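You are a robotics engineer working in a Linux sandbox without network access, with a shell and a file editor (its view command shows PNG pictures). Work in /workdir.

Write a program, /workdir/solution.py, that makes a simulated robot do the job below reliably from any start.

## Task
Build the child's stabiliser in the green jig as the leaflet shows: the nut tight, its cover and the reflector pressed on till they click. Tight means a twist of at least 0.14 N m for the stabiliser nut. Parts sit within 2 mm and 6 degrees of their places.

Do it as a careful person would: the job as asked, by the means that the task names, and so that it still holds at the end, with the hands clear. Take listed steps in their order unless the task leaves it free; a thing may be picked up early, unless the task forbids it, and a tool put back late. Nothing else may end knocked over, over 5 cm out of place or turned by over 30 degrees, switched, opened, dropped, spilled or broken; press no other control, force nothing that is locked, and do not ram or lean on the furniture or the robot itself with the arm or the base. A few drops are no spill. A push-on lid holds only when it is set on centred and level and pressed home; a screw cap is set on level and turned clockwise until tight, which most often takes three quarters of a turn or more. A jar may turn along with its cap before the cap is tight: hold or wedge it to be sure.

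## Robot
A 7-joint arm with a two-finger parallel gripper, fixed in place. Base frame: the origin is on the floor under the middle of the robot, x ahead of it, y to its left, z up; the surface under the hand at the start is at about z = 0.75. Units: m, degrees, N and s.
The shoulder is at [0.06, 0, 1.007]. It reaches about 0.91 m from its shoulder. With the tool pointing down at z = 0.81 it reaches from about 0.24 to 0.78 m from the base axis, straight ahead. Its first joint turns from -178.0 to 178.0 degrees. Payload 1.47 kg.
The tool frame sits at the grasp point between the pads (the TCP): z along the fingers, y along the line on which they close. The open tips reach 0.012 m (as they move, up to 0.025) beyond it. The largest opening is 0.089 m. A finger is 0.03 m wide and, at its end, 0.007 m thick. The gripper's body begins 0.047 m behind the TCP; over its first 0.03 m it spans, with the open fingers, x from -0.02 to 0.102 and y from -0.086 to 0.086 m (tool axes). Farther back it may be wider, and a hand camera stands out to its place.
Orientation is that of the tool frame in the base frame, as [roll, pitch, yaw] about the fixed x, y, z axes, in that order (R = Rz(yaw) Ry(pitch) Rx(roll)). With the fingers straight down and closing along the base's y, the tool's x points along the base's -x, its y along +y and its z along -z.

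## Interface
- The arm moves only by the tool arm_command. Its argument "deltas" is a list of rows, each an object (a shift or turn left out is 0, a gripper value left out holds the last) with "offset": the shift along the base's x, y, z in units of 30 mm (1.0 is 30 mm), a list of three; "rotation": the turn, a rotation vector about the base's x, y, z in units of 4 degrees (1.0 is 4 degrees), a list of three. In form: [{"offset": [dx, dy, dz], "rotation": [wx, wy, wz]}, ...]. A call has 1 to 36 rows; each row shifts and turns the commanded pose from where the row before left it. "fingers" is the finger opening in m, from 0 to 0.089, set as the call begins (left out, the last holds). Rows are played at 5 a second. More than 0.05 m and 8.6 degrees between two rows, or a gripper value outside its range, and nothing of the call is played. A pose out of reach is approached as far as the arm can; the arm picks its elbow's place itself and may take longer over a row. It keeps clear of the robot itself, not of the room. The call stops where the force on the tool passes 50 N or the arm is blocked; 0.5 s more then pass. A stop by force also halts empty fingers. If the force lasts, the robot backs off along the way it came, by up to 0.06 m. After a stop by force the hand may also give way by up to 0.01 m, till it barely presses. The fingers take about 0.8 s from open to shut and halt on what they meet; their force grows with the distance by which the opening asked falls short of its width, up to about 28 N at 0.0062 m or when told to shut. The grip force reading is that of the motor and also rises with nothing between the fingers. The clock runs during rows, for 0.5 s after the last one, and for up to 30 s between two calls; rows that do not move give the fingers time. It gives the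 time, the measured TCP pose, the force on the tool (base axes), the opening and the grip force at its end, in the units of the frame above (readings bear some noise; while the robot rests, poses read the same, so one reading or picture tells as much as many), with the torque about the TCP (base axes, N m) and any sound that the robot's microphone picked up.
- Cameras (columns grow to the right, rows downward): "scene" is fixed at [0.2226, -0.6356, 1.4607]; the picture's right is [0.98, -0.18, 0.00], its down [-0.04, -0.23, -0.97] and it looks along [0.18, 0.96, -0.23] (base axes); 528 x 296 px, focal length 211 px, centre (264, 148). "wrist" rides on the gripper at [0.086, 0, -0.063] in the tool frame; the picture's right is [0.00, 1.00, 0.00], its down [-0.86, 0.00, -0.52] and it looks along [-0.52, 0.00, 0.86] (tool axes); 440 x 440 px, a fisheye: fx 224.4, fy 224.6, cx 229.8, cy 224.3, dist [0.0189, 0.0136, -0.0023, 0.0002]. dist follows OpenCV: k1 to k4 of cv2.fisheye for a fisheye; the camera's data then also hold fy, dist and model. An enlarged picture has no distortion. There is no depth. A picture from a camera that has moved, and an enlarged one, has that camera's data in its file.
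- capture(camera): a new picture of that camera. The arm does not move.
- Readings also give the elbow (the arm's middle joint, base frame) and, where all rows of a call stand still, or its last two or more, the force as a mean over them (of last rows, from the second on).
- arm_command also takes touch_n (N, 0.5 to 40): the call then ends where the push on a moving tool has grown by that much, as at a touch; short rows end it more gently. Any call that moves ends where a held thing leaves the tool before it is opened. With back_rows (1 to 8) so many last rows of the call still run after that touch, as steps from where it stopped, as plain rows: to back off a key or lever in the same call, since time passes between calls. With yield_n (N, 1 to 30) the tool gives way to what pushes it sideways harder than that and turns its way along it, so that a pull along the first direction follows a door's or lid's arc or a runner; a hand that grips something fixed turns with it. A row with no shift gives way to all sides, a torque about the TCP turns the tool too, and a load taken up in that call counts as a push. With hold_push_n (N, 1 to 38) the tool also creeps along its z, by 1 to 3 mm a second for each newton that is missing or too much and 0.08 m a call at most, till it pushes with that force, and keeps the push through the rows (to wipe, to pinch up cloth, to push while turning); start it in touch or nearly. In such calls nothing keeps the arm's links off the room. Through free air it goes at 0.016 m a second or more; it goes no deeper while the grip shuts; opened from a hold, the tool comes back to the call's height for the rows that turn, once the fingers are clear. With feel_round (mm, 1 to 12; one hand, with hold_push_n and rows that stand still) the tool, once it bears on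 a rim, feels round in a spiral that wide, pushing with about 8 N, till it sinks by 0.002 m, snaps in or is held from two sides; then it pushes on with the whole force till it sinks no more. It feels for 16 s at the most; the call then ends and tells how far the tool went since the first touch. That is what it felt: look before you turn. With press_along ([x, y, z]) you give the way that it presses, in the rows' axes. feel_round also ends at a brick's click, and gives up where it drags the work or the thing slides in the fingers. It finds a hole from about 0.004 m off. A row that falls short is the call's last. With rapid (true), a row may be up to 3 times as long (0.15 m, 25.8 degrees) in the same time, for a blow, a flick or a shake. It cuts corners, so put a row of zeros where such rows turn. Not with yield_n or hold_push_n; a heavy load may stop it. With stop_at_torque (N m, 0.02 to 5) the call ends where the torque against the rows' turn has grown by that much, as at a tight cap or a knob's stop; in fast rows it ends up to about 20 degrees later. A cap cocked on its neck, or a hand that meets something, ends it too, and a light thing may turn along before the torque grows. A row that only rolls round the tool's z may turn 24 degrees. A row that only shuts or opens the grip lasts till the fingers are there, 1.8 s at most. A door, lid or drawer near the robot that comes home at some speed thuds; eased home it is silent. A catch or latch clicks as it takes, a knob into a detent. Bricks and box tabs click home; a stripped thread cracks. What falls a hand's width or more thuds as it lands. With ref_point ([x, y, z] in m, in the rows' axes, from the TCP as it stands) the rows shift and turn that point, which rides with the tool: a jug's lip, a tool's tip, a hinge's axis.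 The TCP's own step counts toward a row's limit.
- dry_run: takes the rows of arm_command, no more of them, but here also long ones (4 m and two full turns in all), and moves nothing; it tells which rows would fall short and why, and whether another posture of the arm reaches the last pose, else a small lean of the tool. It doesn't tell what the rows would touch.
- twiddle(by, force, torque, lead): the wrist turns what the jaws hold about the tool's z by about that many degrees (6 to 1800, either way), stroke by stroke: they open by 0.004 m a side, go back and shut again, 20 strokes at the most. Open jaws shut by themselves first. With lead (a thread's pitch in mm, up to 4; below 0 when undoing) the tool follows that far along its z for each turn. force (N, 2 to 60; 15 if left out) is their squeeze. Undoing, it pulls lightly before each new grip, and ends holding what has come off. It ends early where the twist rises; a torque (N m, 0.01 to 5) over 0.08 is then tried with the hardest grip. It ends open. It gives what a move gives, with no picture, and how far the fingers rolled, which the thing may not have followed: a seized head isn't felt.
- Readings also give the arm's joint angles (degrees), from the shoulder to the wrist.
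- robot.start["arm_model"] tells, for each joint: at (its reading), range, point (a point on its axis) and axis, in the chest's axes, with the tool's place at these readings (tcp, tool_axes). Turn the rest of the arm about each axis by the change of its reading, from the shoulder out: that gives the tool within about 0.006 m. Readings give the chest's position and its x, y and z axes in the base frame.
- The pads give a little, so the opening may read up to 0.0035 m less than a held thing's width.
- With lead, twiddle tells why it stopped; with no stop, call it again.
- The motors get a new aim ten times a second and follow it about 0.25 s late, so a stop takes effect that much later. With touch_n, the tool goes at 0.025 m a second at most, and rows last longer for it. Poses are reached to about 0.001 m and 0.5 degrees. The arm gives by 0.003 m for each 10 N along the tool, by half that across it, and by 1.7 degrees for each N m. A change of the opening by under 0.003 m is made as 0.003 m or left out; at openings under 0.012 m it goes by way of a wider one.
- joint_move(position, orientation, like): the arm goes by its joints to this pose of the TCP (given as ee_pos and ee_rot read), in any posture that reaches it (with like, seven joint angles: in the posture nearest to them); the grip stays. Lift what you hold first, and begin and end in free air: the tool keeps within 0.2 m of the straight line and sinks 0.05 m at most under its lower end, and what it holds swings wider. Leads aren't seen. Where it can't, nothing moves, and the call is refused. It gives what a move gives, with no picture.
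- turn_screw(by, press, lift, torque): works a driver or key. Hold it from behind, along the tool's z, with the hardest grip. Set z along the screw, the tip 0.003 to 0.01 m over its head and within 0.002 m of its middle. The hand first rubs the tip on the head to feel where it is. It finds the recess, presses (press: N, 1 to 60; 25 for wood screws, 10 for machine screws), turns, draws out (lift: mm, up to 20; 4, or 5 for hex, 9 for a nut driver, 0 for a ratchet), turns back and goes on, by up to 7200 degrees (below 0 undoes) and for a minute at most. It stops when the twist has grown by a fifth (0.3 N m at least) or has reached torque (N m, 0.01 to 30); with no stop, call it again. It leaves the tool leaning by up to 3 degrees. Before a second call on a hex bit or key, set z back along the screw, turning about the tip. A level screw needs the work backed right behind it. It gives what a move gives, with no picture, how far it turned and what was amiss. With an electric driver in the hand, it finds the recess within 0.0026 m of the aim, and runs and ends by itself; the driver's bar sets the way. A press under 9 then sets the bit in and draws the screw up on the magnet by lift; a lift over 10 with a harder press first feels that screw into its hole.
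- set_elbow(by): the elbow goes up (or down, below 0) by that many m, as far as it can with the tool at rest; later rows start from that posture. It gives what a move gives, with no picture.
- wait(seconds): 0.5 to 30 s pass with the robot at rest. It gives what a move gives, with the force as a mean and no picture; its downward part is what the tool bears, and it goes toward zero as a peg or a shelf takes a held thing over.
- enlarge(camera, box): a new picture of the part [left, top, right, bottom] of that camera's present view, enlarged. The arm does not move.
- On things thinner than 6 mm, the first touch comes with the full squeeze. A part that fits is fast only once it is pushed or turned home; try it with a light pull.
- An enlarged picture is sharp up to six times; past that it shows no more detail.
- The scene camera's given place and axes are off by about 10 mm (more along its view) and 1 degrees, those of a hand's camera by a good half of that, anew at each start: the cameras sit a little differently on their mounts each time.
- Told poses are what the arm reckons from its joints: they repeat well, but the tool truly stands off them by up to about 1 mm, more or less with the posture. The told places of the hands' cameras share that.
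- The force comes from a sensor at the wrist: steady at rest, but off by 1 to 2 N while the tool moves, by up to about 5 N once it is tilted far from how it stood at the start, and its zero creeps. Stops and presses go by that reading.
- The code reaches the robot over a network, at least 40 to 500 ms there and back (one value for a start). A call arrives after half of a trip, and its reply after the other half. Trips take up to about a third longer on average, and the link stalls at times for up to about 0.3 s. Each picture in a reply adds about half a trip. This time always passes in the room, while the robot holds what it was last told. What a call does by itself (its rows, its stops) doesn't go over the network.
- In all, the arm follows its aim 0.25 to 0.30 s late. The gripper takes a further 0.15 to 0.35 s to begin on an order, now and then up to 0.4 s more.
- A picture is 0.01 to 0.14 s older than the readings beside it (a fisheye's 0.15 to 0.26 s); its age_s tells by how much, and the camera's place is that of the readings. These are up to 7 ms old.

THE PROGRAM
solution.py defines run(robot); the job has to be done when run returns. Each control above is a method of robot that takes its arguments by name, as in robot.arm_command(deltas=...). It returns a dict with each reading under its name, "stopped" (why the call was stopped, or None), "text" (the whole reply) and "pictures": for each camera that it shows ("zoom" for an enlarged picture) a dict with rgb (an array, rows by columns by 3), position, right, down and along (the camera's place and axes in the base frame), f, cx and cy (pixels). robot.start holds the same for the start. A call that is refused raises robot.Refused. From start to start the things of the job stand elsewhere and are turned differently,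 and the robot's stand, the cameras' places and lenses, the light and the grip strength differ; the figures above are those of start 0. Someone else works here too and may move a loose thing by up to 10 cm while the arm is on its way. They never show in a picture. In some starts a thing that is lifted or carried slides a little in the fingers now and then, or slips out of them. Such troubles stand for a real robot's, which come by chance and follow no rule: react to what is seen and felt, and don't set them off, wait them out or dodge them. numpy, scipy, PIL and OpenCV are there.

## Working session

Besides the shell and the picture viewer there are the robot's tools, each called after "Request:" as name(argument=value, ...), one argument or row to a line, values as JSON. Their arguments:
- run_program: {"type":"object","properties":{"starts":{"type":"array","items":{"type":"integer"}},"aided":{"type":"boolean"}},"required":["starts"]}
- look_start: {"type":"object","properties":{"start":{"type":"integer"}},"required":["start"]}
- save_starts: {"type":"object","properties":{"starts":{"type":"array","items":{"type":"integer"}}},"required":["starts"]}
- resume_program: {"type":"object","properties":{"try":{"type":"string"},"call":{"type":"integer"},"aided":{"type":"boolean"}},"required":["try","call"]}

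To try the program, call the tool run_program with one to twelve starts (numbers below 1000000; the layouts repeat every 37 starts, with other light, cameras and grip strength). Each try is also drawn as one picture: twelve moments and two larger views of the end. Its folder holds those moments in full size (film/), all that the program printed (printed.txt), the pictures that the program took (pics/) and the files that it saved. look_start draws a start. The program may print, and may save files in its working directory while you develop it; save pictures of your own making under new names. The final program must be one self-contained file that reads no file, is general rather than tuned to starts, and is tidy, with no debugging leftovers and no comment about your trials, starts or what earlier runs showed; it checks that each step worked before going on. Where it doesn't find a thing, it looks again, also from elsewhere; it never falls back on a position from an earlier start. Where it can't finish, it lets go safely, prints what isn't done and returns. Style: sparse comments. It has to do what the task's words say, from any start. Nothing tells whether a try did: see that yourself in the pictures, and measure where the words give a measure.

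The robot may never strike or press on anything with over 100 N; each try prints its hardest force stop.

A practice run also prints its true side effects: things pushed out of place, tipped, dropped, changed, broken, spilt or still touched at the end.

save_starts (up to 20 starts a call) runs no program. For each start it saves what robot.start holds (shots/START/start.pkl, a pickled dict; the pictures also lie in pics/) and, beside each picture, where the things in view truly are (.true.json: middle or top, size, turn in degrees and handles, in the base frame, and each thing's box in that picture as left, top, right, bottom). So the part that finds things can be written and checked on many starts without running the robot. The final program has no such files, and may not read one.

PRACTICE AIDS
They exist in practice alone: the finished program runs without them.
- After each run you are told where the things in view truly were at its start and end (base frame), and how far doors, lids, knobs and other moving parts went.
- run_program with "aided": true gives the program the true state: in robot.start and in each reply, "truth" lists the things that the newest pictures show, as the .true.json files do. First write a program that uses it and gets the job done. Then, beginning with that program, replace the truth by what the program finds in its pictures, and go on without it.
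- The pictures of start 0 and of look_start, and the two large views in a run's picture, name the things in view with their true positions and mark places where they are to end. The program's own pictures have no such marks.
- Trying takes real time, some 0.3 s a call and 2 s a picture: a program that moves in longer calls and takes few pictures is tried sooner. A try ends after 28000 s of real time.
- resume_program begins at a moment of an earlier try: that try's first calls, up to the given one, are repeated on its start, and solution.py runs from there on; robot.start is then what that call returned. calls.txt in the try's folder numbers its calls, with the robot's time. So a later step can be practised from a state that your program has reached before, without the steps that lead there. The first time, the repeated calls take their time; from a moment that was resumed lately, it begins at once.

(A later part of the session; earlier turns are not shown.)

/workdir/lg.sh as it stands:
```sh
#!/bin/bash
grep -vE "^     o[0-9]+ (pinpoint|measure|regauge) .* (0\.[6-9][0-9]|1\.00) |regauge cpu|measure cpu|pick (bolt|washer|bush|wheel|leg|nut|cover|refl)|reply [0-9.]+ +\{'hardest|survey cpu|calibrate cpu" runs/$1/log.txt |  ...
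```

```bash
cd /workdir; cat src/d_site.py src/e_find.py
```

```text
# ---------------------------------------------------------------- the workplace

class Site:
    """What stands where, and how the hand gets round it."""

    def __init__(self, robot):
        self.arm = Arm(robot)
        self.camera = Camera(self.arm)
        self.level = 750.0
        self.jig = self.leaflet = self.bench_tint = None
        self.loose = []
        self.built = []
        self.stands = []
        self.clutter = self.bulk = np.zeros((0, 3))

    # -- keeping clear

    def screens(self):
        """What may hide a loose part."""
        boxes = [box.at(part.frame) for part in self.built if part.kind is not WHEEL for box in part.kind.boxes]
        return [SHEET.at(self.leaflet * SHEET_SLOPE), POST.at(self.jig)] + boxes

    def obstacles(self, without=()):
        points = [self.leaflet(LEAFLET_POINTS), self.jig(JIG_POINTS), self.bulk] + [box.skin() for box in self.stands]
        return np.vstack(points + [part.points() for part in self.loose + self.built if part not in without])

    def clearance(self, tool, gap, points, load=()):
        """The least distance, up to 25, from the hand and what it holds to the points and the bench."""
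        middles, halves = half_hand(round(gap))
        heights = tool(middles)[:, 2] - halves @ np.abs(tool.R[2]) - self.level
        heights[:2] += 10
        least = min(25, heights.min(), norm(points - self.arm.wrist_point(tool)).min(initial=200) - 65)
        local = tool.local(points)
        near = local[(np.abs(local - (23, 0, -138)) < (105, 105, 185)).all(1)]
        near[:, 1] = np.abs(near[:, 1])
        least = box_distance(near[:, None], middles, halves).min(initial=least)
        for box in load:
            height = tool(box.frame(box.middle))[2] - box.half @ np.abs(tool.R[2] @ box.frame.R) - self.level
            least = min(height, box.distance(local).min(initial=least))
        return least

    def peril(self, tool, box):
        """Grows with the chance that a thing which slips here rolls off the bench."""
        _, inward, height = self.jig.local(tool(box.frame(box.middle)))
        scatter = 12 + max(height - 35, 0)
        return scatter / (scatter + max(inward - BENCH_FRONT, 0))

    def route(self, start, goal, load, points):
        """A way to the goal that rises only where something is in the way, or None. A load is kept low and away from the edge."""
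        arm, ends, step = self.arm, [start, goal], 20 if load else 26
        room = [self.clearance(end, arm.gap, points, load) - 1.5 for end in ends]

        def free(pose):
            need = [r + 0.2 * norm((pose.p - end.p)[:2]) + 0.3 * norm(turn_of(pose.R @ end.R.T)) for r, end in zip(room, ends)]
            if min(norm((pose.p - end.p)[:2]) for end in ends) < 1:
                need = [n - np.clip(r - 2, 0, 14) for n, r in zip(need, room)]
            return (arm.reaches(pose, 16) or min(norm((pose.p - end.p)[:2]) for end in ends) < 30) \
                and self.clearance(pose, arm.gap, points, load) > min(14, *need)

        def lifted(pose, z):
            return pose if any(pose is end and z == end.p[2] for end in ends) else arm.pulled_in(pose.moved(UP * (z - pose.p[2])))

        def lowest(pose):
            floor = min(end.p[2] for end in ends) if load and pose not in ends else pose.p[2]
            return next((z for z in np.arange(floor, self.level + 450, 7) if pose in ends or free(lifted(pose, z))), np.inf)

        ways = []
        for front in (np.inf, 0, -30, -50, -70) if load else (np.inf, 0, -50):
            stops = [start] + [end.moved(self.jig.R[:, 1] * (front - self.jig.local(end.p)[1]))
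                               for end in ends if self.jig.local(end.p)[1] > front + 10] + [goal]
            track = [start] + [pose for a, b in zip(stops, stops[1:]) for pose in arm.between(a, b, step)]
            heights, k = np.array([lowest(pose) for pose in track]), np.arange(len(track))
            heights = (heights - 1.5 * step * np.maximum(np.abs(k - k[:, None]) - 1, 0)).max(1)
            for extra in (0, 15, 40, 80) if np.isfinite(heights).all() else ():
                stops = [start] + [lifted(pose, z + extra) for pose, z in zip(track, heights)] + [goal]
                way = [pose for a, b in zip(stops, stops[1:]) for pose in arm.between(a, b, step + 1, 8.3)]
                if all(free(pose) for pose in way):
                    ways.append((sum(self.peril(pose, load[0]) if load else 4 for pose in way) + (not load) * max(pose.p[2] for pose in way), way))
                    break
        return min(ways, key=lambda way: way[0])[1] if ways else None

    def way_out(self, end, load, points):
        """The poses of a short move from the end to where the hand has room to rise."""
        arm, (yaw, tilt) = self.arm, tool_angles(end)
        need = min(self.clearance(end, arm.gap, points, load) - 1.5, 4)
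        for length, swing, rise, heading in product((0, 25, 50, 80, 120), (0, 25, -25, 50, -50), (20, 0, 60), range(0, 360, 30)):
            out = arm.pulled_in(tool_frame(upright(end.p, heading)(length, 0, rise), yaw + swing, tilt))
            if (length or not heading) and arm.reaches(out, 16) \
                    and all(self.clearance(arm.pulled_in(out.moved(UP * up)), arm.gap, points, load) > 16 for up in range(0, 300, 20)):
                way = arm.between(end, out, 8, 4)
                if all(self.clearance(pose, arm.gap, points, load) > need for pose in way):
                    return [end] + way
        raise Trouble("the hand is hemmed in")

    def way_to(self, goal, load=()):
        points = np.vstack([self.obstacles(), self.clutter])
        if self.clearance(goal, self.arm.gap, points, load) < -0.5:
            raise Trouble("something is in the hand's way")
        way = self.route(self.arm.tool, goal, load, points)
        if way:
            return way
        first, last = (self.way_out(end, load, points) for end in (self.arm.tool, goal))
        way = self.route(first[-1], last[-1], load, points)
        if not way:
            raise Trouble("there is no free way for the hand")
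        return first[1:] + way + last[-2::-1]

    def go(self, goal, load=()):
        arm = self.arm
        if not load and arm.tangled():
            arm.shift(UP * max(5, self.level + 330 - arm.tool.p[2]))
            self.swing_over(self.jig(0, -60, 0))
        way = self.way_to(goal, load)
        rows = 7 if max(tool_angles(pose)[1] for pose in way) > 40 else 34
        for k in range(0, len(way), rows):
            arm.raise_elbow()
            if not arm.follow(way[k:k + rows]):
                break
        if norm(arm.tool.p - goal.p) + norm(turn_of(arm.tool.R @ goal.R.T)) > 8 or arm.reply["stopped"]:
            raise Trouble("the move ended early")

    def viewpoint(self, point, height, aside=(0, 0, 0)):
        """A pose from which the camera looks down on the point."""
        arm, mount, points = self.arm, self.camera.mount, self.obstacles()
        over, options = upright(point + UP * height + aside, bearing(point - arm.shoulder)), []
        for pull, side, roll, tilt in product(range(0, 281, 35), (0, 60, -60), range(-135, 136, 30), (0, 15, 30)):
            eye = over(-pull, side, 0)
            R = tool_frame(eye, over.yaw - roll, tilt).R
            tool = Frame(eye - R @ mount.p, R)
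            sight = tool.R.T @ (point - eye)
            off_best = np.degrees(np.arccos(sight @ turn(0, -16, 0)[:, 2] / norm(sight)))
            if off_best < 32 and arm.reaches(tool):
                options.append((pull + 2 * abs(side) + 3 * off_best + 0.3 * abs(arm.wrist_roll(tool) - arm.wrist_roll(arm.tool)), len(options), eye, tool))
        for screens in (self.screens(), self.screens()[:1]):
            for _, _, eye, tool in sorted(options):
                if not any(box.hides(eye, point, 8) for box in screens) and self.clearance(tool, arm.gap, points) > 20:
                    return tool
        raise Trouble("there is no place to look from")

    # -- finding the jig

    def find_jig(self):
        arm, camera = self.arm, self.camera
        arm.shift(UP * max(5, self.level + 370 - arm.tool.p[2]), fingers=OPEN / 1000)
        first = np.clip(bearing(arm.tool.p - arm.shoulder), -60, 60)
        headings = sorted(np.arange(-100, 101, 40), key=lambda h: abs(h - first))
        for heading in [first] + headings:
            self.swing_over(upright(arm.shoulder, heading)(420, 0, 0))
            plate = spot_jig(camera.wide(), self.level)
            if plate is None:
                continue
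            self.swing_over(plate.p)
            wide = camera.wide()
            plate = spot_jig(wide, self.level)
            if plate is None:
                continue
            view = camera.close(plate.p, 125)
            ways = [search(view, jig_shape, spins(plate * upright((-63 * side, 0, 0), 90 - 90 * side), range(-4, 5)), grid_of(12, 1))
                    for side in (1, -1)]
            sockets = [fit([view], socket_shape, way, (3, 3, 5, 0, 0, 2), (2, 1))[1] for way in ways]
            self.jig = fit([view], jig_shape, ways[int(np.argmax(sockets))], (3, 3, 5, 0, 0, 2), (2, 1))[0]
            if max(sockets) > 0.5:
                self.read_bench(wide)
                self.find_leaflet(wide)
                return
        raise Trouble("the jig was not found")

    def swing_over(self, point):
        out = point - self.arm.shoulder
        spot = upright((*self.arm.shoulder[:2], self.level + 360), bearing(out))(np.clip(np.hypot(*out[:2]) - 60, 340, 520), 0, 0)
        self.arm.swing_to(tool_frame(spot, bearing(out), 20))
        self.arm.rest()

    def read_bench(self, view):
        strip = ground(self.jig(0, -60, 0), self.jig.yaw, 180, 25, 5)
        self.bench_tint = np.median(np.array(tints(view.sample(view.smooth, view.project(strip))))[:, view.shows(strip)], axis=1)

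    def find_leaflet(self, view):
        self.leaflet = spot_leaflet(view, self.leaflet or self.jig * upright((60, 120, 0)), self.bench_tint, 130, 27)
        if self.leaflet is None:
            raise Trouble("the leaflet was not found")

    def calibrate(self):
        """Finds the jig's place and the camera's mount error together, from views all round."""
        views, points = [], self.obstacles()
        stations = [(60, 10, (30, -50, 210), 125), (120, 0, (0, -30, 160), 70), (180, 28, (10, 0, 170), 70),
                    (180, 0, (0, 0, 135), 60), (180, -18, (20, -10, 200), 125), (235, 0, (0, -10, 140), 60),
                    (-50, 0, (-20, -30, 170), 70), (0, 20, (-40, -30, 170), 70)]
        poses = [(tool_frame(self.jig(place), self.jig.yaw + yaw, tilt), radius) for yaw, tilt, place, radius in stations]
        for tool, radius in sorted(poses, key=lambda pose: self.arm.wrist_roll(pose[0])):
            if self.arm.reaches(tool) and self.clearance(tool, self.arm.gap, points) > 22:
                self.go(tool)
                views.append(self.camera.close(self.jig(radius - 55, 0, 12), radius))
        if len(views) < 4:
            raise Trouble("too few views of the jig")
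        seen = []
        for view in views:
            way = search(view, jig_shape, spins(self.jig, range(-2, 3)), grid_of(20, 0.8))
            seen.append(fit([view], jig_shape, way, (3, 3, 6, 1, 1, 2), (2.5, 1.2, 0.6))[0])

        def unpack(x):
            return (self.jig.moved(x[:3]) * upright((0, 0, 0), x[3]), Frame(x[4:7], turn(*x[7:])))

        x = np.zeros(10)
        for reach in (1.0, 0.6, 0.4, 0.3):
            pairs = [match(view, jig_shape, way, reach) for view, way in zip(views, seen)]

            def misses(x):
                jig, error = unpack(x)
                return np.concatenate([softened(miss(jig, view.told * error), reach) * weight
                                       for view, (miss, weight) in zip(views, pairs)] + [x[4:7] / 20, x[7:] / 3])

            x = least_squares(misses, x, method="lm").x
            jig, error = unpack(x)
            for view in views:
                view.eye = view.told * error
            seen = [fit([view], jig_shape, jig, (0.4, 0.4, 0.4, 0, 0, 0), (0.6,))[0] for view in views]
        self.jig, self.camera.error, self.level = jig, error, jig.p[2]
        self.leaflet = self.leaflet.moved(UP * (self.level - self.leaflet.p[2]))
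        if np.median([norm(way.p - jig.p) for way in seen]) > 0.8:
            raise Trouble("the views of the jig do not agree")


# ---------------------------------------------------------------- finding the parts

STATIONS = [(-380, 40), (-270, 190), (-250, 10), (-110, -10), (30, -30), (170, -30), (300, -10), (450, 0), (380, 150)]
FAR_STATIONS = [(560, -20), (540, 150), (-480, 0), (-440, 220)]
STANDS = {WASHER: PEG_BOARD, LEG: LEG_REST}
STAND_HEIGHT = 20.0


class Finder(Site):
    def __init__(self, robot):
        super().__init__(robot)
        self.last_seen = {}
        self.bare = np.zeros((0, 4))
        self.looks = 0
        self.finds = []

    def on_ground(self, points):
        """The points put down on the bench or on what stands there."""
        points = points * (1, 1, 0) + UP * self.level
        heights = self.level + 8 * (PLATE.at(self.jig).distance(points + UP) < 0)
        for wheel in (part.frame.p for part in self.built if part.kind is WHEEL):
            away = norm((points - wheel)[..., :2])
            heights = np.where(away < 56, wheel[2] + np.where(away < RECESS, RECESS_FLOOR, 21), heights)
        return points + UP * (heights - self.level)[..., None]

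    def on_stand(self, part):
        return part.kind in STANDS and part.frame.lean < 8 and abs(part.frame.p[2] - self.level - STAND_HEIGHT) < 4 \
            and PLATE.at(self.jig).distance(part.frame.p) > 25

    def note(self, part):
        self.loose.append(part)
        if self.on_stand(part):
            self.stands += [box.at(part.frame) for box in STANDS[part.kind]]

    def forget(self, part):
        self.loose.remove(part)
        self.last_seen[part.kind] = part.middle

    def known(self):
        """Points on the parts whose places are known, of the wheel only on its tyre."""
        return np.vstack([self.jig(SCREWS)] + [part.frame(part.kind.body[(part.kind is not WHEEL) | (norm(part.kind.body[:, :2]) > 46)])
                                               for part in self.loose + self.built])

    def sight(self, view):
        return Sight(view, self.bench_tint, self.screens())

    def look_from(self, point, height, aside, radius):
        """A picture of the point from above and a shift aside, or None where the hand cannot get."""
        try:
            self.go(self.viewpoint(point, height, aside))
        except Trouble:
            return None
        return self.camera.close(point, radius)

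    def look_round(self, point, radius):
        """Pictures of the point from three sides."""
        self.looks += 1
        asides = [upright((0, 0, 0), self.jig.yaw + 120 * k + 50 * self.looks)(70, 0, 0) for k in range(3)]
        return [view for view in (self.look_from(point, 115 + 1.25 * radius, aside, radius) for aside in asides) if view]

    def look_at(self, part, margin=9):
        return self.camera.close(part.middle, part.kind.size * 1.1 + margin)

    def survey(self, wanted):
        """Looks over the whole bench and lists the loose parts that stand as they are meant to."""
        self.arm.fingers(OPEN)
        views = []
        for station in sorted(STATIONS, reverse=self.jig.local(self.arm.tool.p)[0] > 30):
            views.append(self.look_from(self.jig(*station, 0), 330, np.zeros(3), 175))
            if station[0] == 30 and views[-1]:
                self.find_leaflet(self.camera.wide())
        sights = [self.sight(view) for view in views if view]
        if len(sights) < 4:
            raise Trouble("too few views of the bench")
        self.loose = []
        for kind in dict.fromkeys(wanted):
            self.detect(sights, kind, wanted.count(kind))
        self.map_bench(sights)

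    def detect(self, sights, kind, count):
        spots = ground(self.jig(0, 90, 0), self.jig.yaw, 540, 215, 3 if kind.size > 40 else 1.5)
        found = spot_parts(sights, kind, self.on_ground(spots))
        if kind in STANDS:
            found += [(score * 1.4, frame) for score, frame in spot_parts(sights, kind, spots + UP * STAND_HEIGHT)]
        for _, frame in sorted(found, key=lambda find: -find[0]):
            part = Part(kind, frame)
            alike = [other for other in self.loose + self.built if other.kind is kind]
            if count and all(norm((part.middle - other.middle)[:2]) > 20 for other in alike):
                self.note(part)
                count -= 1

    def map_bench(self, sights):
        """Notes how wide the bench is bare at each spot, and what else lies about; big things count as tall."""
        step, self.bulk = 3.0, np.zeros((0, 3))
        known, spots = self.obstacles(), ground(self.jig(0, 90, 0), self.jig.yaw, 540, 215, step)

        def shows_bench(points):
            return np.max([np.prod(sight.read("bench", points), 0) for sight in sights], 0) > 0.5

        def apart(points, others):
            return cKDTree(others[:, :2]).query(points[..., :2])[0]

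        bare = cv2.medianBlur(shows_bench(spots).astype(np.uint8), 3)
        under_parts = apart(spots, np.vstack([self.jig.p] + [part.points() for part in self.loose])) < 10
        self.bare = np.dstack([spots, cv2.distanceTransform(bare | under_parts, cv2.DIST_L2, 5) * step])[::3, ::3].reshape(-1, 4)
        clutter, bulk = [], [self.bulk]
        for sight in sights:
            strange = sight.view.sample(sight.beside(known, 10) * sight.maps["no bench"].astype(np.float32), sight.view.project(spots)) > 0.5
            strange &= (self.jig.local(spots)[..., 1] > BENCH_FRONT + 30) & (LEAFLET_FOOT.at(self.leaflet).distance(spots) > 8)
            _, patches, stats, _ = cv2.connectedComponentsWithStats(cv2.morphologyEx(strange.astype(np.uint8), cv2.MORPH_OPEN, np.ones((4, 4))))
            clutter.append(((patches > 0) & (bare == 0))[::2, ::2])
            big = spots[::2, ::2][((patches > 0) & (stats[patches, 4] * step ** 2 > 2500))[::2, ::2]]
            for height in (20, 50, 80) if len(big) else ():
                points = big + (sight.view.eye.p - big) * height / (sight.view.eye.p[2] - self.level)
                bulk.append(points[~shows_bench(points[None])[0]])
        self.clutter = spots[::2, ::2][np.any(clutter, 0)] + UP * 12
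        self.bulk = np.unique(np.round(np.vstack(bulk) / 6), axis=0) * 6

    def free_spots(self, kind):
        """Bare spots well away from other things, the assembly and the bench's edge; the roomy and near ones first."""
        spots, local = self.bare[:, :3], self.jig.local(self.bare[:, :3])
        room = np.minimum(self.bare[:, 3], cKDTree(self.obstacles()[:, :2]).query(spots[:, :2])[0]) - min(kind.size, 45)
        away = norm((spots - self.arm.shoulder)[:, :2])
        cost = norm(spots - self.arm.tool.p) - 12 * np.minimum(room, 45) + 4 * np.maximum(-40 - local[:, 1], 0)
        cost[(room < 5) | (local[:, 1] < BENCH_FRONT + 50) | (norm(local[:, :2]) < 100 + kind.size) | (away < 330) | (away > 640)] = np.inf
        chosen = []
        while len(chosen) < 6 and np.isfinite(cost.min()):
            chosen.append(spots[cost.argmin()])
            cost[norm(spots - chosen[-1]) < 45] = np.inf
        return chosen

    def seek(self, kind):
        """Looks for a part however it lies, first where it was last seen and then all over the bench.
        A find that has led nowhere before counts for less."""
        self.arm.fingers(OPEN)
        near = self.last_seen.get(kind, self.jig.p) * (1, 1, 0) + UP * self.level
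        finds = [(0.33, None)]
        for spot in self.suspects(kind, near):
            part, support = self.locate(kind, spot)
            if part:
                before = sum(norm(part.middle - find) < 6 for find in self.finds)
                finds.append((support - min(0.06 * before, max(0, support - 0.36)), part))
                if finds[-1][0] > (0.4 if kind is WHEEL else 0.5):
                    break
        _, part = max(finds, key=lambda find: find[0])
        if part:
            self.finds.append(part.middle)
            self.note(part)
        return part

    def suspects(self, kind, near):
        """Goes from view to view and gives each new spot at which something of the part's colour shows."""
        stations = sorted((self.jig(*station, 0) for station in STATIONS + FAR_STATIONS), key=lambda station: norm(station - near))
        tried = []
        for place in [near] * 3 + stations:
            self.looks += 1
            view = self.look_from(place, 330, upright((0, 0, 0), 137 * self.looks)(70, 0, 0), 175)
            spots = blobs(self.sight(view), kind, self.known(), self.level + 8) if view else ()
            for spot in sorted(spots, key=lambda spot: norm(spot - near)):
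                if self.jig.local(spot)[1] > BENCH_FRONT - 10 and norm((spot - self.arm.shoulder)[:2]) < 900 \
                        and norm(spot - place) < 180 and all(norm(spot - other) > 20 for other in tried):
                    tried.append(spot)
                    yield self.on_ground(spot)

    def locate(self, kind, spot):
        sights = [self.sight(view) for view in self.look_round(spot + UP * 10, kind.size * 1.2 + 30)]
        frame, support = find_pose(sights, kind, spot, self.known(), self.screens(), self.on_ground) if len(sights) > 1 else (None, 0)
        return frame and Part(kind, frame, fallen=True), support

    def measure(self, part):
        """Takes a close look at a loose part, to find exactly where it is; gives the picture."""
        kind, screens = part.kind, self.screens()
        self.go(self.viewpoint(part.middle + UP * 5, 170))
        view = self.look_at(part, 18)
        frames, angles, fits = [part.frame], (0,), []
        if not part.fallen:
            spots = ground(part.middle, 0, 16 + kind.size / 3, 16 + kind.size / 3, 1.0)
            spots = spots * (1, 1, 0) + UP * (self.level + STAND_HEIGHT) if self.on_stand(part) else self.on_ground(spots)
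            frames += [frame for _, frame in spot_parts([self.sight(view)], kind, spots)[:1]]
            angles = {0: (0,), 60: range(0, 60, 4), 360: range(-9, 10)}[kind.period]
        for frame in frames:
            frame = search(view, kind.shape, spins(frame, angles, frame(kind.middle)), grid_of(5, 0.3), screens)
            fits.append(fit([view], kind.shape, frame, (2, 2, 0.3, 0, 0, 3 * bool(kind.period)), boxes=screens))
        frame, support = max(fits, key=lambda f: f[1])
        if support < (0.33 if part.fallen else kind.bar):
            self.forget(part)
            raise Trouble(f"the {kind.name} is not where it seemed to be")
        part.frame = frame
        return view
```

```bash
cd /workdir; cat src/f_hand.py
```

```text
# ---------------------------------------------------------------- picking and placing

TILTS = (0, 10, -10, 20, -20, 30, 38, 45, 52, 60)
Plan = namedtuple("Plan", "tool gap room rough")


def pad_depth(up, room, across):
    """How deep the fingertips may go past a point with that much room under it, in the tool's axes."""
    return (room - 15 * abs(up[0]) - across * up[0]) / -up[2]


def tilt_of(up):
    return np.degrees(np.arctan2(up[0], -up[2]))


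def standable(kind, own_tilt):
    """Whether a part held at this tilt can be set upright with the camera off the bench."""
    return -30 - kind.grip[2] / 2.5 < own_tilt < 78


def squared(grip, kind, centring=1):
    """The part's frame in the tool once the pads have set it square and drawn it to the middle."""
    pivot, axis = grip(kind.grip), np.cross((0, 1, 0), grip.R[:, 2])
    return spins(grip, (np.degrees(np.arcsin(grip.R[1, 2])),), pivot, axis / norm(axis))[0].moved(-pivot * (0, centring, 0))


class Hand(Finder):
    def __init__(self, robot):
        super().__init__(robot)
        self.held = self.grip = None
        self.best_support = 0.0
        self.failed_grips = []

    def grips(self, part, rough):
        """The tool frames from which the fingers can close on the part, with their merits.
        A rough grip is only good for moving the part to a better place."""
        kind, axis, point = part.kind, part.frame.R[:, 2], part.frame(part.kind.grip)
        height = max(2.5, point[2] - self.on_ground(point)[2])
        leans = 12 < part.frame.lean < 168
        if kind is LEG:
            best, period, offsets = part.frame.yaw + 180, 360, (0,)
        elif leans and not (rough and part.frame.lean < 45):
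            best, period, offsets = bearing(axis), 180, [half + off for half in (0, 180) for off in (range(-24, 25, 6) if rough else (0,))]
        else:
            best, period, offsets = part.frame.yaw + 30, kind.period * (kind is NUT), range(0, 360, 5 if rough else 10)
        for offset, tilt in product(offsets, TILTS + (34, 41, 48, 56, 64) * rough):
            R = tool_frame(point, best + offset, tilt).R
            own_tilt, roll = tilt_of(axis @ R), self.arm.wrist_roll(Frame(point, R))
            merit = -abs(own_tilt) / 2 - abs(tilt) / 10 - abs(roll + 60) / 50 - max(0, abs(roll) - 150) / 4
            merit -= (abs(wrap(offset, period)) / 2 if period else 0) + 15 * (not standable(kind, own_tilt))
            merit -= 12 * sum(norm(turn_of(R @ tool.R.T)) < 18 and norm(tool.p - point) < 60 for tool in self.failed_grips)
            for across in (0, 5, -5, 9, -9, 12, -12) + (14, -14) * rough:
                depth = min(14, pad_depth(R[2], height - min(1.5, height / 5), across))
                if abs(own_tilt) < 66 and not rough:
                    depth = min(depth, pad_depth(axis @ R, kind.grip[2] - kind.low, across))
                if depth > 1.8 - 0.3 * rough:
                    tool = Frame(point - R @ vec(across, 0, tip_depth(kind.width) - depth), R)
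                    yield merit + 3 * min(depth, 15 - abs(across), 6) + depth / 4 - abs(across) / 4, tool

    def plan_pick(self, part, more=np.zeros((0, 3)), rough=False):
        """The best way to take the part. Where it is hemmed in, the hand stands aside and one closing
        finger sweeps it to the middle."""
        arm, width, slack = self.arm, part.kind.width, 13 * rough
        points, own = np.vstack([self.obstacles([part]), more]), part.points()
        points = points[points[:, 2] > self.on_ground(part.frame(part.kind.grip))[2] + 0.5]
        points, clutter = (p[norm(p - part.middle) < 420] for p in (points, self.clutter))
        rolls = part.kind is REFLECTOR or part.frame.lean > 12
        sides = (0,) if self.on_stand(part) or rolls and not rough else (0, 9, -9, 18, -18, 27, -27)
        options = [(merit + spare / 2 - abs(side) / 2 - (8 + 16 * rolls) * (side != 0), tool, side, width + spare + 2 * abs(side))
                   for merit, tool in self.grips(part, rough) if arm.stretch(tool) < 655 for side in sides for spare in ((7, 4) if rough else (14, 7))]
        best, plan = -np.inf, None
        for merit, tool, side, gap in sorted(options, key=lambda option: -option[0]):
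            if merit + 34 <= best:
                break
            tool, need, room = tool.moved(tool.R[:, 1] * side), max(0.4 if rough else 1.2, (best - merit - 10) / 3), 8
            if gap > OPEN or self.clearance(tool, gap, points[::11]) <= need or not arm.reaches(tool, slack):
                continue
            for up, opening in [(0, gap), (0, width), (0, (gap + width) / 2)] + list(product((8, 18, 35, 60, 90), (gap, width))):
                room = min(room, self.clearance(arm.pulled_in(tool.moved(UP * up)), opening, points))
                if room <= need:
                    break
            else:
                merit += 3 * room + 2 * min(self.clearance(tool, gap, clutter), 5)
                if merit > best and arm.reaches(tool.moved(UP * 40), slack) and self.clearance(tool.moved(UP * 4), gap, own) > 1:
                    best, plan = merit, Plan(tool, gap, room, rough)
        return plan

    def lower(self, goal, touch=4):
        """Goes gently to the goal; tells whether it got there untouched."""
        near = goal.moved(UP * 4)
        if self.arm.tool.p[2] > near.p[2] + 2 and not self.arm.move(near, step=4.0, touch_n=touch):
            return False
        return self.arm.move(goal, step=1.5, touch_n=touch)

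    def pick(self, part):
        """Takes the part up; tells whether the grip is good enough to mount it with."""
        kind, arm = part.kind, self.arm
        above = self.measure(part)
        plan = self.plan_pick(part)
        if plan is None or plan.room < 3:
            plan = max(plan, self.plan_pick(part, rough=True), key=lambda plan: plan.room - plan.rough if plan else -9)
        failures = sum(norm(tool.p - part.middle) < 40 for tool in self.failed_grips)
        cramped = plan is None or plan.room < (8 if failures % 4 == 3 else 1.2)
        if cramped and self.drag(part) or plan is None:
            self.failed_grips.append(part.frame)
            self.forget(part)
            self.turn_wheel_under(part)
            raise Trouble(f"the fingers cannot close on the {kind.name} where it lay")
        self.failed_grips.append(plan.tool)
        arm.fingers(plan.gap)
        self.go(plan.tool.moved(UP * (part.points()[:, 2].max() - part.frame(kind.grip)[2] + 28)))
        self.forget(part)
        seen = self.pinpoint(part, above)
        tool = upright(seen(kind.grip), wrap(seen.yaw - part.frame.yaw) * bool(kind.period)) * plan.tool.moved(-part.frame(kind.grip))
        part.frame = seen
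        thin = seen(kind.grip)[2] - self.on_ground(seen(kind.grip))[2] < 4
        if not self.lower(tool.moved(-UP * 7 * thin), 4):
            if arm.tool.p[2] > tool.p[2] + 2.5:
                raise Trouble(f"the fingers met something beside the {kind.name}")
            arm.shift(UP * (0.1 + max(0, tip_depth(kind.width) - tip_depth(arm.gap)) if thin else 1.0))
        grip = arm.tool.inverse() * part.frame
        arm.fingers(0)
        self.held, self.grip, self.best_support = part, squared(grip, kind), 0.0
        self.check_grip()
        good = not plan.rough and part.frame.lean < 45
        if good:
            self.regauge(5.0 if part.fallen and part.frame.lean > 1 else 0.3)
        on_bolt = self.built and norm((part.frame.p - self.jig.p)[:2]) < 12
        arm.shift(UP * max(20, self.level + 90 - part.frame.p[2] if on_bolt else 0), step=5)
        self.check_grip()
        self.failed_grips.pop()
        return good

    def plan_drag(self, part):
        """The shut hand's pose on top of the part and a free way along which to draw it into the open, or None."""
        arm, own, points = self.arm, part.points(), self.obstacles([part])
        points = points[norm(points - part.middle) < 420]
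        walls = cKDTree(points[points[:, 2] > own[:, 2].min() + 2])
        tall = cKDTree(points[points[:, 2] > own[:, 2].min() + 12, :2])
        top, options = own[own[:, 2] > own[:, 2].max() - 1.5], []
        for heading, length in product(range(0, 360, 20), (45, 25)):
            way = upright((0, 0, 0), heading)(length, 0, 0)
            rooms = [walls.query(own + way * share)[0].min() for share in (0, 0.2, 0.5, 1)]
            if min(rooms) > min(rooms[0] - 0.5, 4) and self.jig.local(own + way)[:, 1].min() > BENCH_FRONT + 20:
                gain = min(tall.query((part.middle + way)[:2])[0], 70) - norm(part.middle + way - arm.shoulder) / 10
                for point in (top.mean(0), (top.mean(0) + 2 * top[np.argmax(top @ way)]) / 3):
                    for yaw, tilt in product(range(0, 360, 15), TILTS):
                        tool = tool_frame(point, yaw, tilt) * Frame((15 * np.sign(tilt), 0, -tip_depth(0)))
                        options.append((gain - abs(tilt) / 10 - abs(arm.wrist_roll(tool)) / 50, len(options), tool, way))
        for _, _, tool, way in sorted(options, reverse=True):
            poses = [tool.moved(way * share) for share in (0, 0.5, 1)] + [arm.pulled_in(tool.moved(UP * up)) for up in (12, 30, 60)]
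            if arm.reaches(tool, 10) and self.clearance(tool, 0, points[::11]) > 2 and self.clearance(tool.moved(UP * 2), 0, own) > 0 \
                    and all(self.clearance(pose, 0, points) > 2 and arm.reaches(pose, 10) for pose in poses):
                return tool, way
        return None

    def drag(self, part):
        """Tells whether there was a way to draw the part into the open."""
        arm, plan = self.arm, self.plan_drag(part)
        if plan:
            tool, way = plan
            arm.fingers(0)
            self.go(tool.moved(UP * 25))
            if not self.lower(tool.moved(-UP * 8), 4) and arm.tool.p[2] < tool.p[2] + 4:
                arm.play(still(6) + [(way / 20, np.zeros(3))] * 20 + still(2), hold_push_n=6, press_along=DOWN)
            arm.shift(UP * 25, step=8)
        return plan is not None

    def tool_over(self, part, height, gap, yaws):
        """An upright tool with its fingertips that high on the part's axis, turned the way that leaves it most room."""
        points = self.obstacles([part])
        tools = [tool_frame(part.frame(0, 0, height) + UP * tip_depth(gap), yaw) for yaw in yaws]
        tools = [tool for tool in tools if self.arm.reaches(tool) and abs(self.arm.wrist_roll(tool)) < 120]
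        if not tools:
            raise Trouble("the hand cannot reach over the assembly")
        return max(tools, key=lambda tool: min(self.clearance(tool.moved(UP * 10), gap + 9, points), 12)
                   - abs(wrap(tool_angles(tool)[0] - self.jig.yaw - 180)) / 40)

    def turn_wheel_under(self, part):
        """Turns the mounted wheel by its hub, to bring a part that lies in it round to another side."""
        for wheel in (other for other in self.built if other.kind is WHEEL and norm((part.middle - other.frame.p)[:2]) < RECESS):
            tool = self.tool_over(wheel, 27, WHEEL.width, self.jig.yaw + vec(0, 180))
            self.arm.fingers(WHEEL.width + 9)
            self.go(tool.moved(UP * 35))
            if self.lower(tool):
                self.arm.twiddle(by=-50, force=10)

    def pinpoint(self, part, above):
        """The part's frame from the earlier picture and one taken just before the grip."""
        kind, view, screens = part.kind, self.look_at(part, 14), self.screens()
        slack = vec(2, 2, 0.7, 0, 0, 3 * bool(kind.period or part.frame.lean > 12)) + vec(0, 0, 0.5, 1, 1, 0) * (kind is LEG)
        frame = search(view, kind.shape, [part.frame], grid_of(2.1, 0.15), screens)
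        frame, _ = fit([above, view], kind.shape, frame, slack, (0.7, 0.4, 0.3), screens, prior=part.frame)
        if fit([view], kind.shape, frame, slack / 10, (0.4,), screens)[1] > (0.3 if part.frame.lean > 45 else 0.55):
            return frame
        ray = (part.middle - above.eye.p) / norm(part.middle - above.eye.p)
        frame = search(view, kind.shape, [part.frame], np.arange(-16, 12, 0.3)[:, None] * ray, screens)
        frame, _ = fit([above, view], kind.shape, frame, slack + (0, 0, 3, 4, 4, 0), (1.5, 1.0, 0.5, 0.3), screens)
        if fit([view], kind.shape, frame, slack / 10, (0.4,), screens)[1] < (0.3 if part.fallen else 0.45):
            raise Trouble(f"the {kind.name} is no longer where it was")
        return frame

    def holds(self):
        return -4 < self.arm.gap - self.held.kind.width < 2.5

    def check_grip(self):
        if not self.holds():
            raise Trouble(f"the {self.held.kind.name} is not in the fingers")

    def regauge(self, tilt_slack=0.3):
        """Finds how the part now sits in the fingers."""
        self.check_grip()
        part, kind = self.held, self.held.kind
        part.frame = self.arm.tool * self.grip
        view = self.camera.close(part.frame(25, 0, 4), 46) if kind is LEG else self.look_at(part)
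        was, y = view.tool * squared(self.grip, kind, 0), view.tool.R[:, 1]
        axis = was.R[:, 2]
        axes, spin = np.c_[np.cross(y, axis), y, axis], 3 * (kind in (BOLT, NUT, LEG))
        starts = spins(was, range(0, 60, 4) if kind.period == 60 else (0,), axis=axis)
        frame = search(view, kind.shape, starts, grid_of(2, 0.2, *axes.T[:2]))
        slack = (1.5, 0.5, 1.0 if kind is WASHER else 0.15, 0, tilt_slack, spin * (kind is not LEG))
        frame, support = fit([view], kind.shape, frame, slack, (0.6, 0.4, 0.3), axes=axes)
        moved = self.best_support > 0 and norm(frame(kind.grip) - was(kind.grip)) > 1.5
        if moved or support < max(0.62, 0.85 * self.best_support):
            ray = (was(kind.grip) - view.eye.p) / norm(was(kind.grip) - view.eye.p)
            shifts = np.array([ray * a + np.cross(y, ray) * b for a in range(-12, 19, 2) for b in np.arange(-16, 16, 0.3)])
            slid = search(view, kind.shape, spins(was, range(-40, 41, 4), was(kind.grip), y), shifts)
            slid, slid_support = fit([view], kind.shape, slid, (3, 0.5, 3, 0, 4, spin), (0.6, 0.4, 0.3), axes=axes)
            if slid_support > support + (0.02 if self.best_support else 0.12):
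                frame, support = slid, slid_support
        self.best_support = max(self.best_support, support)
        x, y, z = view.tool.local(frame(kind.body)).T
        pinched = (np.abs(x) < 17) & (np.abs(y) > kind.width / 2 - 1.5) & (z < tip_depth(kind.width) + 1)
        if support < max(0.35, 0.68 * self.best_support) or not pinched.any():
            raise Trouble(f"the {kind.name} sits badly in the fingers")
        part.frame, self.grip = frame, view.tool.inverse() * frame

    def tool_for(self, frame):
        return frame * self.grip.inverse()

    def best_of(self, frames, lifts):
        """Of these places for the held part, the one that suits the hand best, or None."""
        arm, points, options = self.arm, self.obstacles(), []
        for frame in frames:
            tools = [self.tool_for(frame.moved(UP * up)) for up in lifts]
            if all(arm.reaches(tool) for tool in tools):
                room = [self.clearance(tool, arm.gap + 9, points) for tool in tools]
                if min(room) > -0.5:
                    side = abs(wrap(tool_angles(tools[0])[0] - self.jig.yaw - 180))
                    options.append((np.minimum(room, 12).sum() - side / 40, len(options), frame))
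        return max(options)[2] if options else None

    def load(self):
        return [box.at(self.grip) for box in self.held.kind.boxes]

    def carry(self, frame):
        self.go(self.tool_for(frame), self.load())

    def release(self):
        """Opens the fingers and gives the part that they held."""
        part, self.held = self.held, None
        part.frame, part.fallen = self.arm.tool * self.grip, False
        self.last_seen[part.kind] = part.middle
        self.arm.fingers(max(self.arm.gap, part.kind.width) + 9)
        return part

    def plan_rest(self):
        """A free place for the held part, as upright as the hand allows, or else lying so that it is easily stood up."""
        kind, points = self.held.kind, np.vstack([self.obstacles(), self.clutter])
        spots, axis = self.free_spots(kind), -self.grip.R[1] * np.sign(tilt_of(self.grip.R[:, 2]))
        leans = [0, 5, 10, 15] + [25, 35] * int(kind.size < kind.width) + list(range(90, 181, 10))

        def handy(frame):
            plan = self.plan_pick(Part(kind, frame))
            return plan and plan.room > 5 and self.arm.reaches(plan.tool, -5) and standable(kind, 1.1 * tilt_of(frame.R[:, 2] @ plan.tool.R))

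        for lean, spot in product(leans, spots):
            R = turn(*axis * lean)
            frame = Frame(spot - R @ kind.middle * (1, 1, 0) - UP * (kind.body @ R[2]).min(), R)
            frames = [frame for frame in spins(frame, range(0, 360, 15), spot)
                      if self.jig.local(frame(kind.body))[:, 1].min() > BENCH_FRONT + 15
                      and min(box.at(frame).distance(points).min() for box in kind.boxes) > 4 and (lean != 90 or handy(frame))]
            frame = self.best_of(frames, (0, 30))
            if frame:
                return frame
        raise Lost(f"the {kind.name} cannot be put down")

    def put_down(self):
        frame = self.plan_rest()
        self.carry(frame.moved(UP * 18))
        self.lower(self.tool_for(frame.moved(-UP * 15)), 3)
        part = self.release()
        self.arm.rest()
        self.arm.shift(UP * 45, step=10)
        if frame.lean < 12:
            self.note(Part(part.kind, upright(frame.p, frame.yaw)))
```

```bash
cd /workdir; cat src/g_job.py; ./lg.sh 042_start16 220 | grep -v plan_pick | tail -n +28
```

```text
# ---------------------------------------------------------------- the job

# Each part's foot is lowered from the entry, where it meets the assembly, to where it stops; it ends at its seat.
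Step = namedtuple("Step", "name kind x entry stop seat")
STEPS = [Step("bolt", BOLT, 0, 17.3, 12.5, 12.5),
         Step("first washer", WASHER, 0, 77, 21, 18.4),
         Step("bush", BUSH, 0, 77, 21.5, 21.5),
         Step("wheel", WHEEL, 0, 77, 20.9, 20.9),
         Step("second washer", WASHER, 0, 77, 57, 55),
         Step("leg", LEG, 0, 77, 58.5, 58.5),
         Step("third washer", WASHER, 0, 77, 64, 61.5),
         Step("nut", NUT, 0, 77, 73.5, 64.3),
         Step("cover", COVER, 0, 73, 66.2, 64.5),
         Step("reflector", REFLECTOR, REFLECTOR_HOLE, 61.5, 58.5, 56.5)]
TIGHT = 0.2
ATTEMPTS = 14


class Job(Hand):
    def __init__(self, robot):
        super().__init__(robot)
        self.todo = list(STEPS)
        self.placed = None
        self.clicks = self.vain_searches = 0

    def build(self):
        self.persist(self.find_way_about, "finding the jig and the parts", 3)
        while self.todo:
            self.placed, self.clicks, self.vain_searches = None, self.arm.clicks, 0
            self.persist(self.mount, self.todo[0].name, ATTEMPTS)
            self.todo.pop(0)

    def persist(self, action, name, attempts):
        for _ in range(attempts):
            try:
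                return action()
            except (Trouble, self.arm.robot.Refused) as trouble:
                print(f"{name}: {trouble}")
                self.arm.rest()
        raise Lost(f"{name}: too many attempts")

    def wanted(self):
        return [step.kind for step in self.todo]

    def find_way_about(self):
        self.find_jig()
        self.calibrate()
        self.survey(self.wanted())

    def mount(self):
        step = self.todo[0]
        self.free_hand()
        if not self.placed:
            self.check_assembly(step)
        if not self.placed:
            self.find_missing()
            self.clear_way()
            self.fetch(step.kind)
            self.insert(step)
        if step.kind is NUT:
            self.tighten(step)
        if step.kind in (COVER, REFLECTOR):
            self.press_home(step)

    def free_hand(self):
        """Brings the hand up and empty, whatever went wrong before."""
        if self.held and not self.holds():
            self.release()
        if self.clearance(self.arm.tool, self.arm.gap, self.obstacles(), self.load() if self.held else ()) < 10:
            on_axis = norm((self.arm.tool.p - self.jig.p)[:2]) < 70
            self.arm.shift(UP * max(20, self.level + (135 if on_axis else 80) - self.arm.tool.p[2]), step=8)
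        if self.held:
            self.put_down()

    def find_missing(self):
        """Where a search finds nothing or a stand has moved, the whole bench is taken in anew."""
        for _ in range(4):
            kind = next((kind for kind in self.wanted() if self.lacks(kind)), None)
            if kind is None:
                return
            expected, part = self.last_seen.get(kind), self.seek(kind)
            self.vain_searches += part is None
            if self.vain_searches > 2:
                raise Lost(f"the {kind.name} is nowhere to be seen")
            if part is None or self.on_stand(part) and expected is not None and norm(part.middle - expected) > 15:
                self.survey(self.wanted())
        raise Trouble("parts are missing")

    def lacks(self, kind):
        return sum(part.kind is kind for part in self.loose) < self.wanted().count(kind)

    def seat(self, step, height):
        return self.jig * Frame((step.x, 0, height))

    def clear_way(self):
        """Moves aside the parts that the wheel and the leg would cover or hem in."""
        coming = [Part(step.kind, self.seat(step, step.seat)) for step in self.todo if step.kind in (WHEEL, LEG)]
        if len(coming) < 2:
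            return
        points = np.vstack([part.points() for part in coming])
        for part in [part for part in self.loose if part.kind not in (BOLT, BUSH, WHEEL, LEG, self.todo[0].kind)]:
            away = norm((part.middle - self.jig.p)[:2])
            if away < 130 and not self.on_stand(part):
                plan = self.plan_pick(part, points) if away > 62 + part.kind.size else None
                if plan is None or plan.room < 3:
                    self.pick(part)
                    self.put_down()
        self.find_missing()

    def fetch(self, kind):
        """Takes up a part of this kind; one that lies or is hard to get at is first stood up in the open."""
        for _ in range(4):
            parts = [part for part in self.loose if part.kind is kind]
            if self.pick(min(parts, key=lambda part: (self.on_stand(part), norm(part.middle - self.arm.shoulder)))):
                return
            self.put_down()
            self.find_missing()
        raise Trouble(f"the {kind.name} does not stay upright")

    def height(self):
        return (self.arm.tool * self.grip).p[2] - self.level

    def plan_seat(self, step):
        frames = spins(self.seat(step, step.stop), range(0, 360, step.kind.period or 10))
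        seat = self.best_of(frames, (2, step.entry - step.stop + 2, step.entry - step.stop + 20))
        if seat is None:
            raise Trouble(f"the {step.kind.name} needs another grip")
        return seat

    def insert(self, step):
        kind, arm, rise = step.kind, self.arm, step.entry - step.stop
        self.carry(self.plan_seat(step).moved(UP * (rise + 15)))
        self.regauge()
        seat = self.plan_seat(step)
        self.carry(seat.moved(UP * (rise + 15)))
        self.lower(self.tool_for(seat.moved(UP * (rise + 2.5))))
        for attempt in range(3):
            self.regauge()
            arm.move(self.tool_for(seat.moved(UP * (rise + 2))), step=1.5, touch_n=4)
            if self.slide_on(step, attempt == 0):
                break
            arm.shift(UP * max(2, step.entry + 3 - self.height()), step=3)
        else:
            raise Trouble(f"the {kind.name} does not go on")
        if kind in (COVER, REFLECTOR) and arm.clicks == self.clicks:
            if self.height() < step.stop - 3.3:
                raise Trouble(f"the {kind.name} does not meet its seat")
            arm.shift(-UP * 14, step=1.0, touch_n=30)
        self.release()
        arm.shift(UP * (rise + 30))
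        self.confirm(step, [self.camera.close(seat(kind.middle), kind.size * 1.1 + 12)])
        if not self.placed:
            raise Trouble(f"the {kind.name} is not seen on its seat")

    def descend(self, step):
        """Lowers the part till it touches; gives how far it is from its stop."""
        self.check_grip()
        self.arm.shift(UP * (step.stop - 4 * (step.kind is not WASHER) - self.height()), step=1.5, touch_n=4)
        self.check_grip()
        return self.height() - step.stop

    def slide_on(self, step, first):
        """Tells whether the part got down to its stop. One that touches at another height than
        expected sits nearer to or farther from the camera than it seemed."""
        arm, rise = self.arm, step.entry - step.stop
        short = self.descend(step)
        if short < min(4, 0.3 * rise):
            return True
        if first and short > 0.6 * rise and 1.5 < abs(short - rise) < 7:
            ray = self.grip(step.kind.grip) - self.camera.mount.p
            self.grip = self.grip.moved(ray * (rise - short) / (arm.tool.R[2] @ ray))
            return False
        arm.play(still(8), hold_push_n=8, feel_round=3, press_along=DOWN)
        if not arm.reply["stopped"] and self.height() > step.stop + short - 1.5:
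            return False
        return arm.clicks > self.clicks or self.descend(step) < min(4, 0.6 * rise)

    def find_on_axis(self, step, views, top):
        """The part's frame where it sits on its axis, from its seat up to the top height, and the share of it found."""
        kind, post = step.kind, [POST.at(self.jig)]
        frames = spins(self.seat(step, step.seat), range(0, 60, 4) if kind.period == 60 else range(-3, 4) if kind is LEG else (0,))
        shifts = np.array([shift + UP * z for z in np.arange(-2, top - step.seat, 0.3) for shift in grid_of(0.5, 0.5)])
        frame = rank(views, kind.shape, frames, shifts, post)[0]
        return fit(views, kind.shape, frame, (0.5, 0.5, 1, 0.5, 0.5, 1.0 * bool(kind.period)), boxes=post)

    def confirm(self, step, views):
        """Counts the part as placed if the views show it on its seat."""
        frame, support = self.find_on_axis(step, views, step.stop + 3)
        if support > step.kind.bar and step.seat - 2.5 < frame.p[2] - self.level < step.stop + (4.5 if len(views) == 1 else 3):
            self.placed = Part(step.kind, frame)
            self.built.append(self.placed)

    def check_assembly(self, step):
        """A part that left the fingers over its seat may have fallen into place, or hang on the bolt."""
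        kind, seat = step.kind, Part(step.kind, self.seat(step, step.seat))
        if not self.lacks(kind) or kind not in self.last_seen or norm((self.last_seen[kind] - seat.middle)[:2]) > 30:
            return
        self.arm.fingers(OPEN)
        views = self.look_round(seat.middle + UP * (step.entry - step.seat) / 2, kind.size * 1.1 + 40)
        if len(views) < 2:
            raise Trouble("the assembly cannot be looked at")
        self.confirm(step, views)
        if not self.placed:
            leaning = [spun for lean in (0, 6, 12, 20, 30) for spun in spins(seat.frame * Frame((0, 0, 0), turn(0, lean, 0)), range(0, 360, 360 // (lean // 2 + 1)))]
            shifts = np.array([shift + UP * z for z in np.arange(step.stop - step.seat + 2, step.entry - step.seat + 3, 1.0) for shift in grid_of(3, 1)])
            frame = rank(views, kind.shape, leaning, shifts, blur=0.6)[0]
            frame, support = fit(views, kind.shape, frame, (2, 2, 2, 5, 5, 20 * bool(kind.period)), (1.5, 1.0, 0.5, 0.3))
            if support > kind.bar and frame.p[2] - self.level > step.stop + 1.5:
                self.note(Part(kind, frame, fallen=True))

    def look_again(self, step):
        """Measures the placed part anew, from where the hand is or else from all round."""
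        part = self.placed
        frame, support = self.find_on_axis(step, [self.look_at(part, 14)], step.stop + 4)
        if support < part.kind.bar:
            frame, support = self.find_on_axis(step, self.look_round(part.middle, part.kind.size + 30) or [self.look_at(part)], step.stop + 4)
        if support < part.kind.bar - 0.1:
            self.unseat()
        part.frame = frame
        return frame.p[2] - self.level

    def unseat(self):
        part, self.placed = self.placed, None
        self.built.remove(part)
        self.last_seen[part.kind] = part.middle
        raise Trouble(f"the {part.kind.name} is not on its seat")

    def tighten(self, step):
        arm, nut = self.arm, self.placed
        for _ in range(6):
            tool = self.tool_over(nut, NUT.low, NUT.width, nut.frame.yaw + np.arange(30, 360, 60))
            arm.fingers(NUT.width + 9)
            self.go(tool.moved(UP * 25))
            self.lower(tool)
            stopped = arm.twiddle(by=1800, force=15, torque=TIGHT, lead=1.5)["stopped"] or ""
            height = self.look_again(step)
            if "torque asked" in stopped:
                if height < step.seat + 3.5:
                    return
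                self.lower(self.tool_over(nut, NUT.low, NUT.width, [tool_angles(arm.tool)[0]]))
                arm.twiddle(by=-180, force=30, lead=-1.5)
                self.look_again(step)
        raise Trouble("the nut is not tight")

    def press_home(self, step):
        """Presses the part from above with the shut fingers, unless it has clicked and sits home."""
        arm, part = self.arm, self.placed
        if arm.clicks > self.clicks and part.frame.p[2] - self.level < step.seat + 1.5:
            return
        tool = self.tool_over(part, part.kind.body[:, 2].max(), 0, self.jig.yaw + np.arange(0, 360, 30))
        self.go(tool.moved(UP * 25))
        arm.fingers(0)
        self.lower(tool.moved(-UP * 5))
        if arm.tool.p[2] > tool.p[2] + 4:
            self.unseat()
        arm.shift(-UP * 18, step=1.0, touch_n=34)
        arm.shift(UP * 35)
        arm.fingers(part.kind.width + 9)
        if self.look_again(step) > step.seat + (2 if arm.clicks > self.clicks else 0.8):
            raise Trouble(f"the {part.kind.name} did not click home")

    def stand_clear(self):
        """Lets go of anything still held, on whatever is under it, and lifts the hand away."""
        arm = self.arm
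        arm.rest()
        if self.held:
            arm.shift(UP * min(-1, self.level + 20 - arm.tool.p[2]), step=4, touch_n=3)
            self.release()
        if not (self.leaflet and self.look_from(self.jig(40, -30, 60), 240, np.zeros(3), 120)):
            arm.shift(UP * max(5, self.level + 220 - arm.tool.p[2]), step=5, touch_n=5)


def run(robot):
    job = Job(robot)
    try:
        job.build()
        print("The stabiliser is built.")
    except (Lost, robot.Refused) as reason:
        print(f"Not done: {', '.join(step.name for step in job.todo)} ({reason})")
    job.stand_clear()
 push 4 tip [345. 176.2 11.7] F [0.6 0.4 0.] gap 36.6
[951s] put_down
 plan_rest cpu 15.5 [-124.3 -17. 13.4] lean 100 tool [135. -28.]
 push 3 foot [-124.4 -16.7 17.1] F [0.6 0.1 -0.1] gap 22.9
[1000s] seek reflector
 o011 LOCATE reflector guess [-113.9 -15.4 0.] 0.56 [-119.4 -16. 11.1] true-est [-0.5 0.4 0.8] tilt 90 est 90
[1064s] put_down
 plan_rest cpu 3.4 [-121.2 -17. 2.4] lean 35 tool [135. -34.]
 push 3 foot [-121.6 -16. 8.2] F [1.1 -0.1 -0.3] gap 22.6
[1078s] seek reflector
 o015 LOCATE reflector guess [-117.5 -19.9 0.] 0.47 [-114.8 -19.7 9.] true-est [-1.1 -0.7 -2.2] tilt 25 est 13
 o016 LOCATE reflector guess [-98.5 -27.3 0.] 0.52 [-98. -27.1 7.3] true-est [0.1 -1.6 -0.4] tilt 25 est 28
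 POSTURE False [11. 19. 44. 130. 32. 21. -82.] [59. 29. -109.]
 o017 measure reflector 0.11 [-102.4 -21.3 0.8] lean 28 moved [-0.1 -0.9 -0.]
 TROUBLE in measure the reflector is not where it seemed to be s4
 TROUBLE in pick the reflector is not where it seemed to be 
[1168s] seek reflector
 o018 LOCATE reflector guess [-79.5 -34.9 0.] 0.53 [-79. -35.7 3.4] true-est [0.8 -1.1 3.5] tilt 25 est 25
 o019 measure reflector 0.08 [-82. -31.3 -3.4] lean 25 moved [-0.5 -0.1 -0.1]
 TROUBLE in measure the reflector is not where it seemed to be s5
 TROUBLE in pick the reflector is not where it seemed to be 
END 1 bolt[-0.5, 0.0, 43.9] washer[-1.2, -0.7, 19.9] bush[-1.2, -0.7, 37.9] wheel[-1.2, -0.7, 37.9] washer[-0.5, -1.4, 56.9] leg[75.8, -0.1, 77.9] washer[0.2, -0.7, 62.9] nut[-0.5, 0.0, 67.9] cover[-0.5, 0.0, 73.9] refle
```

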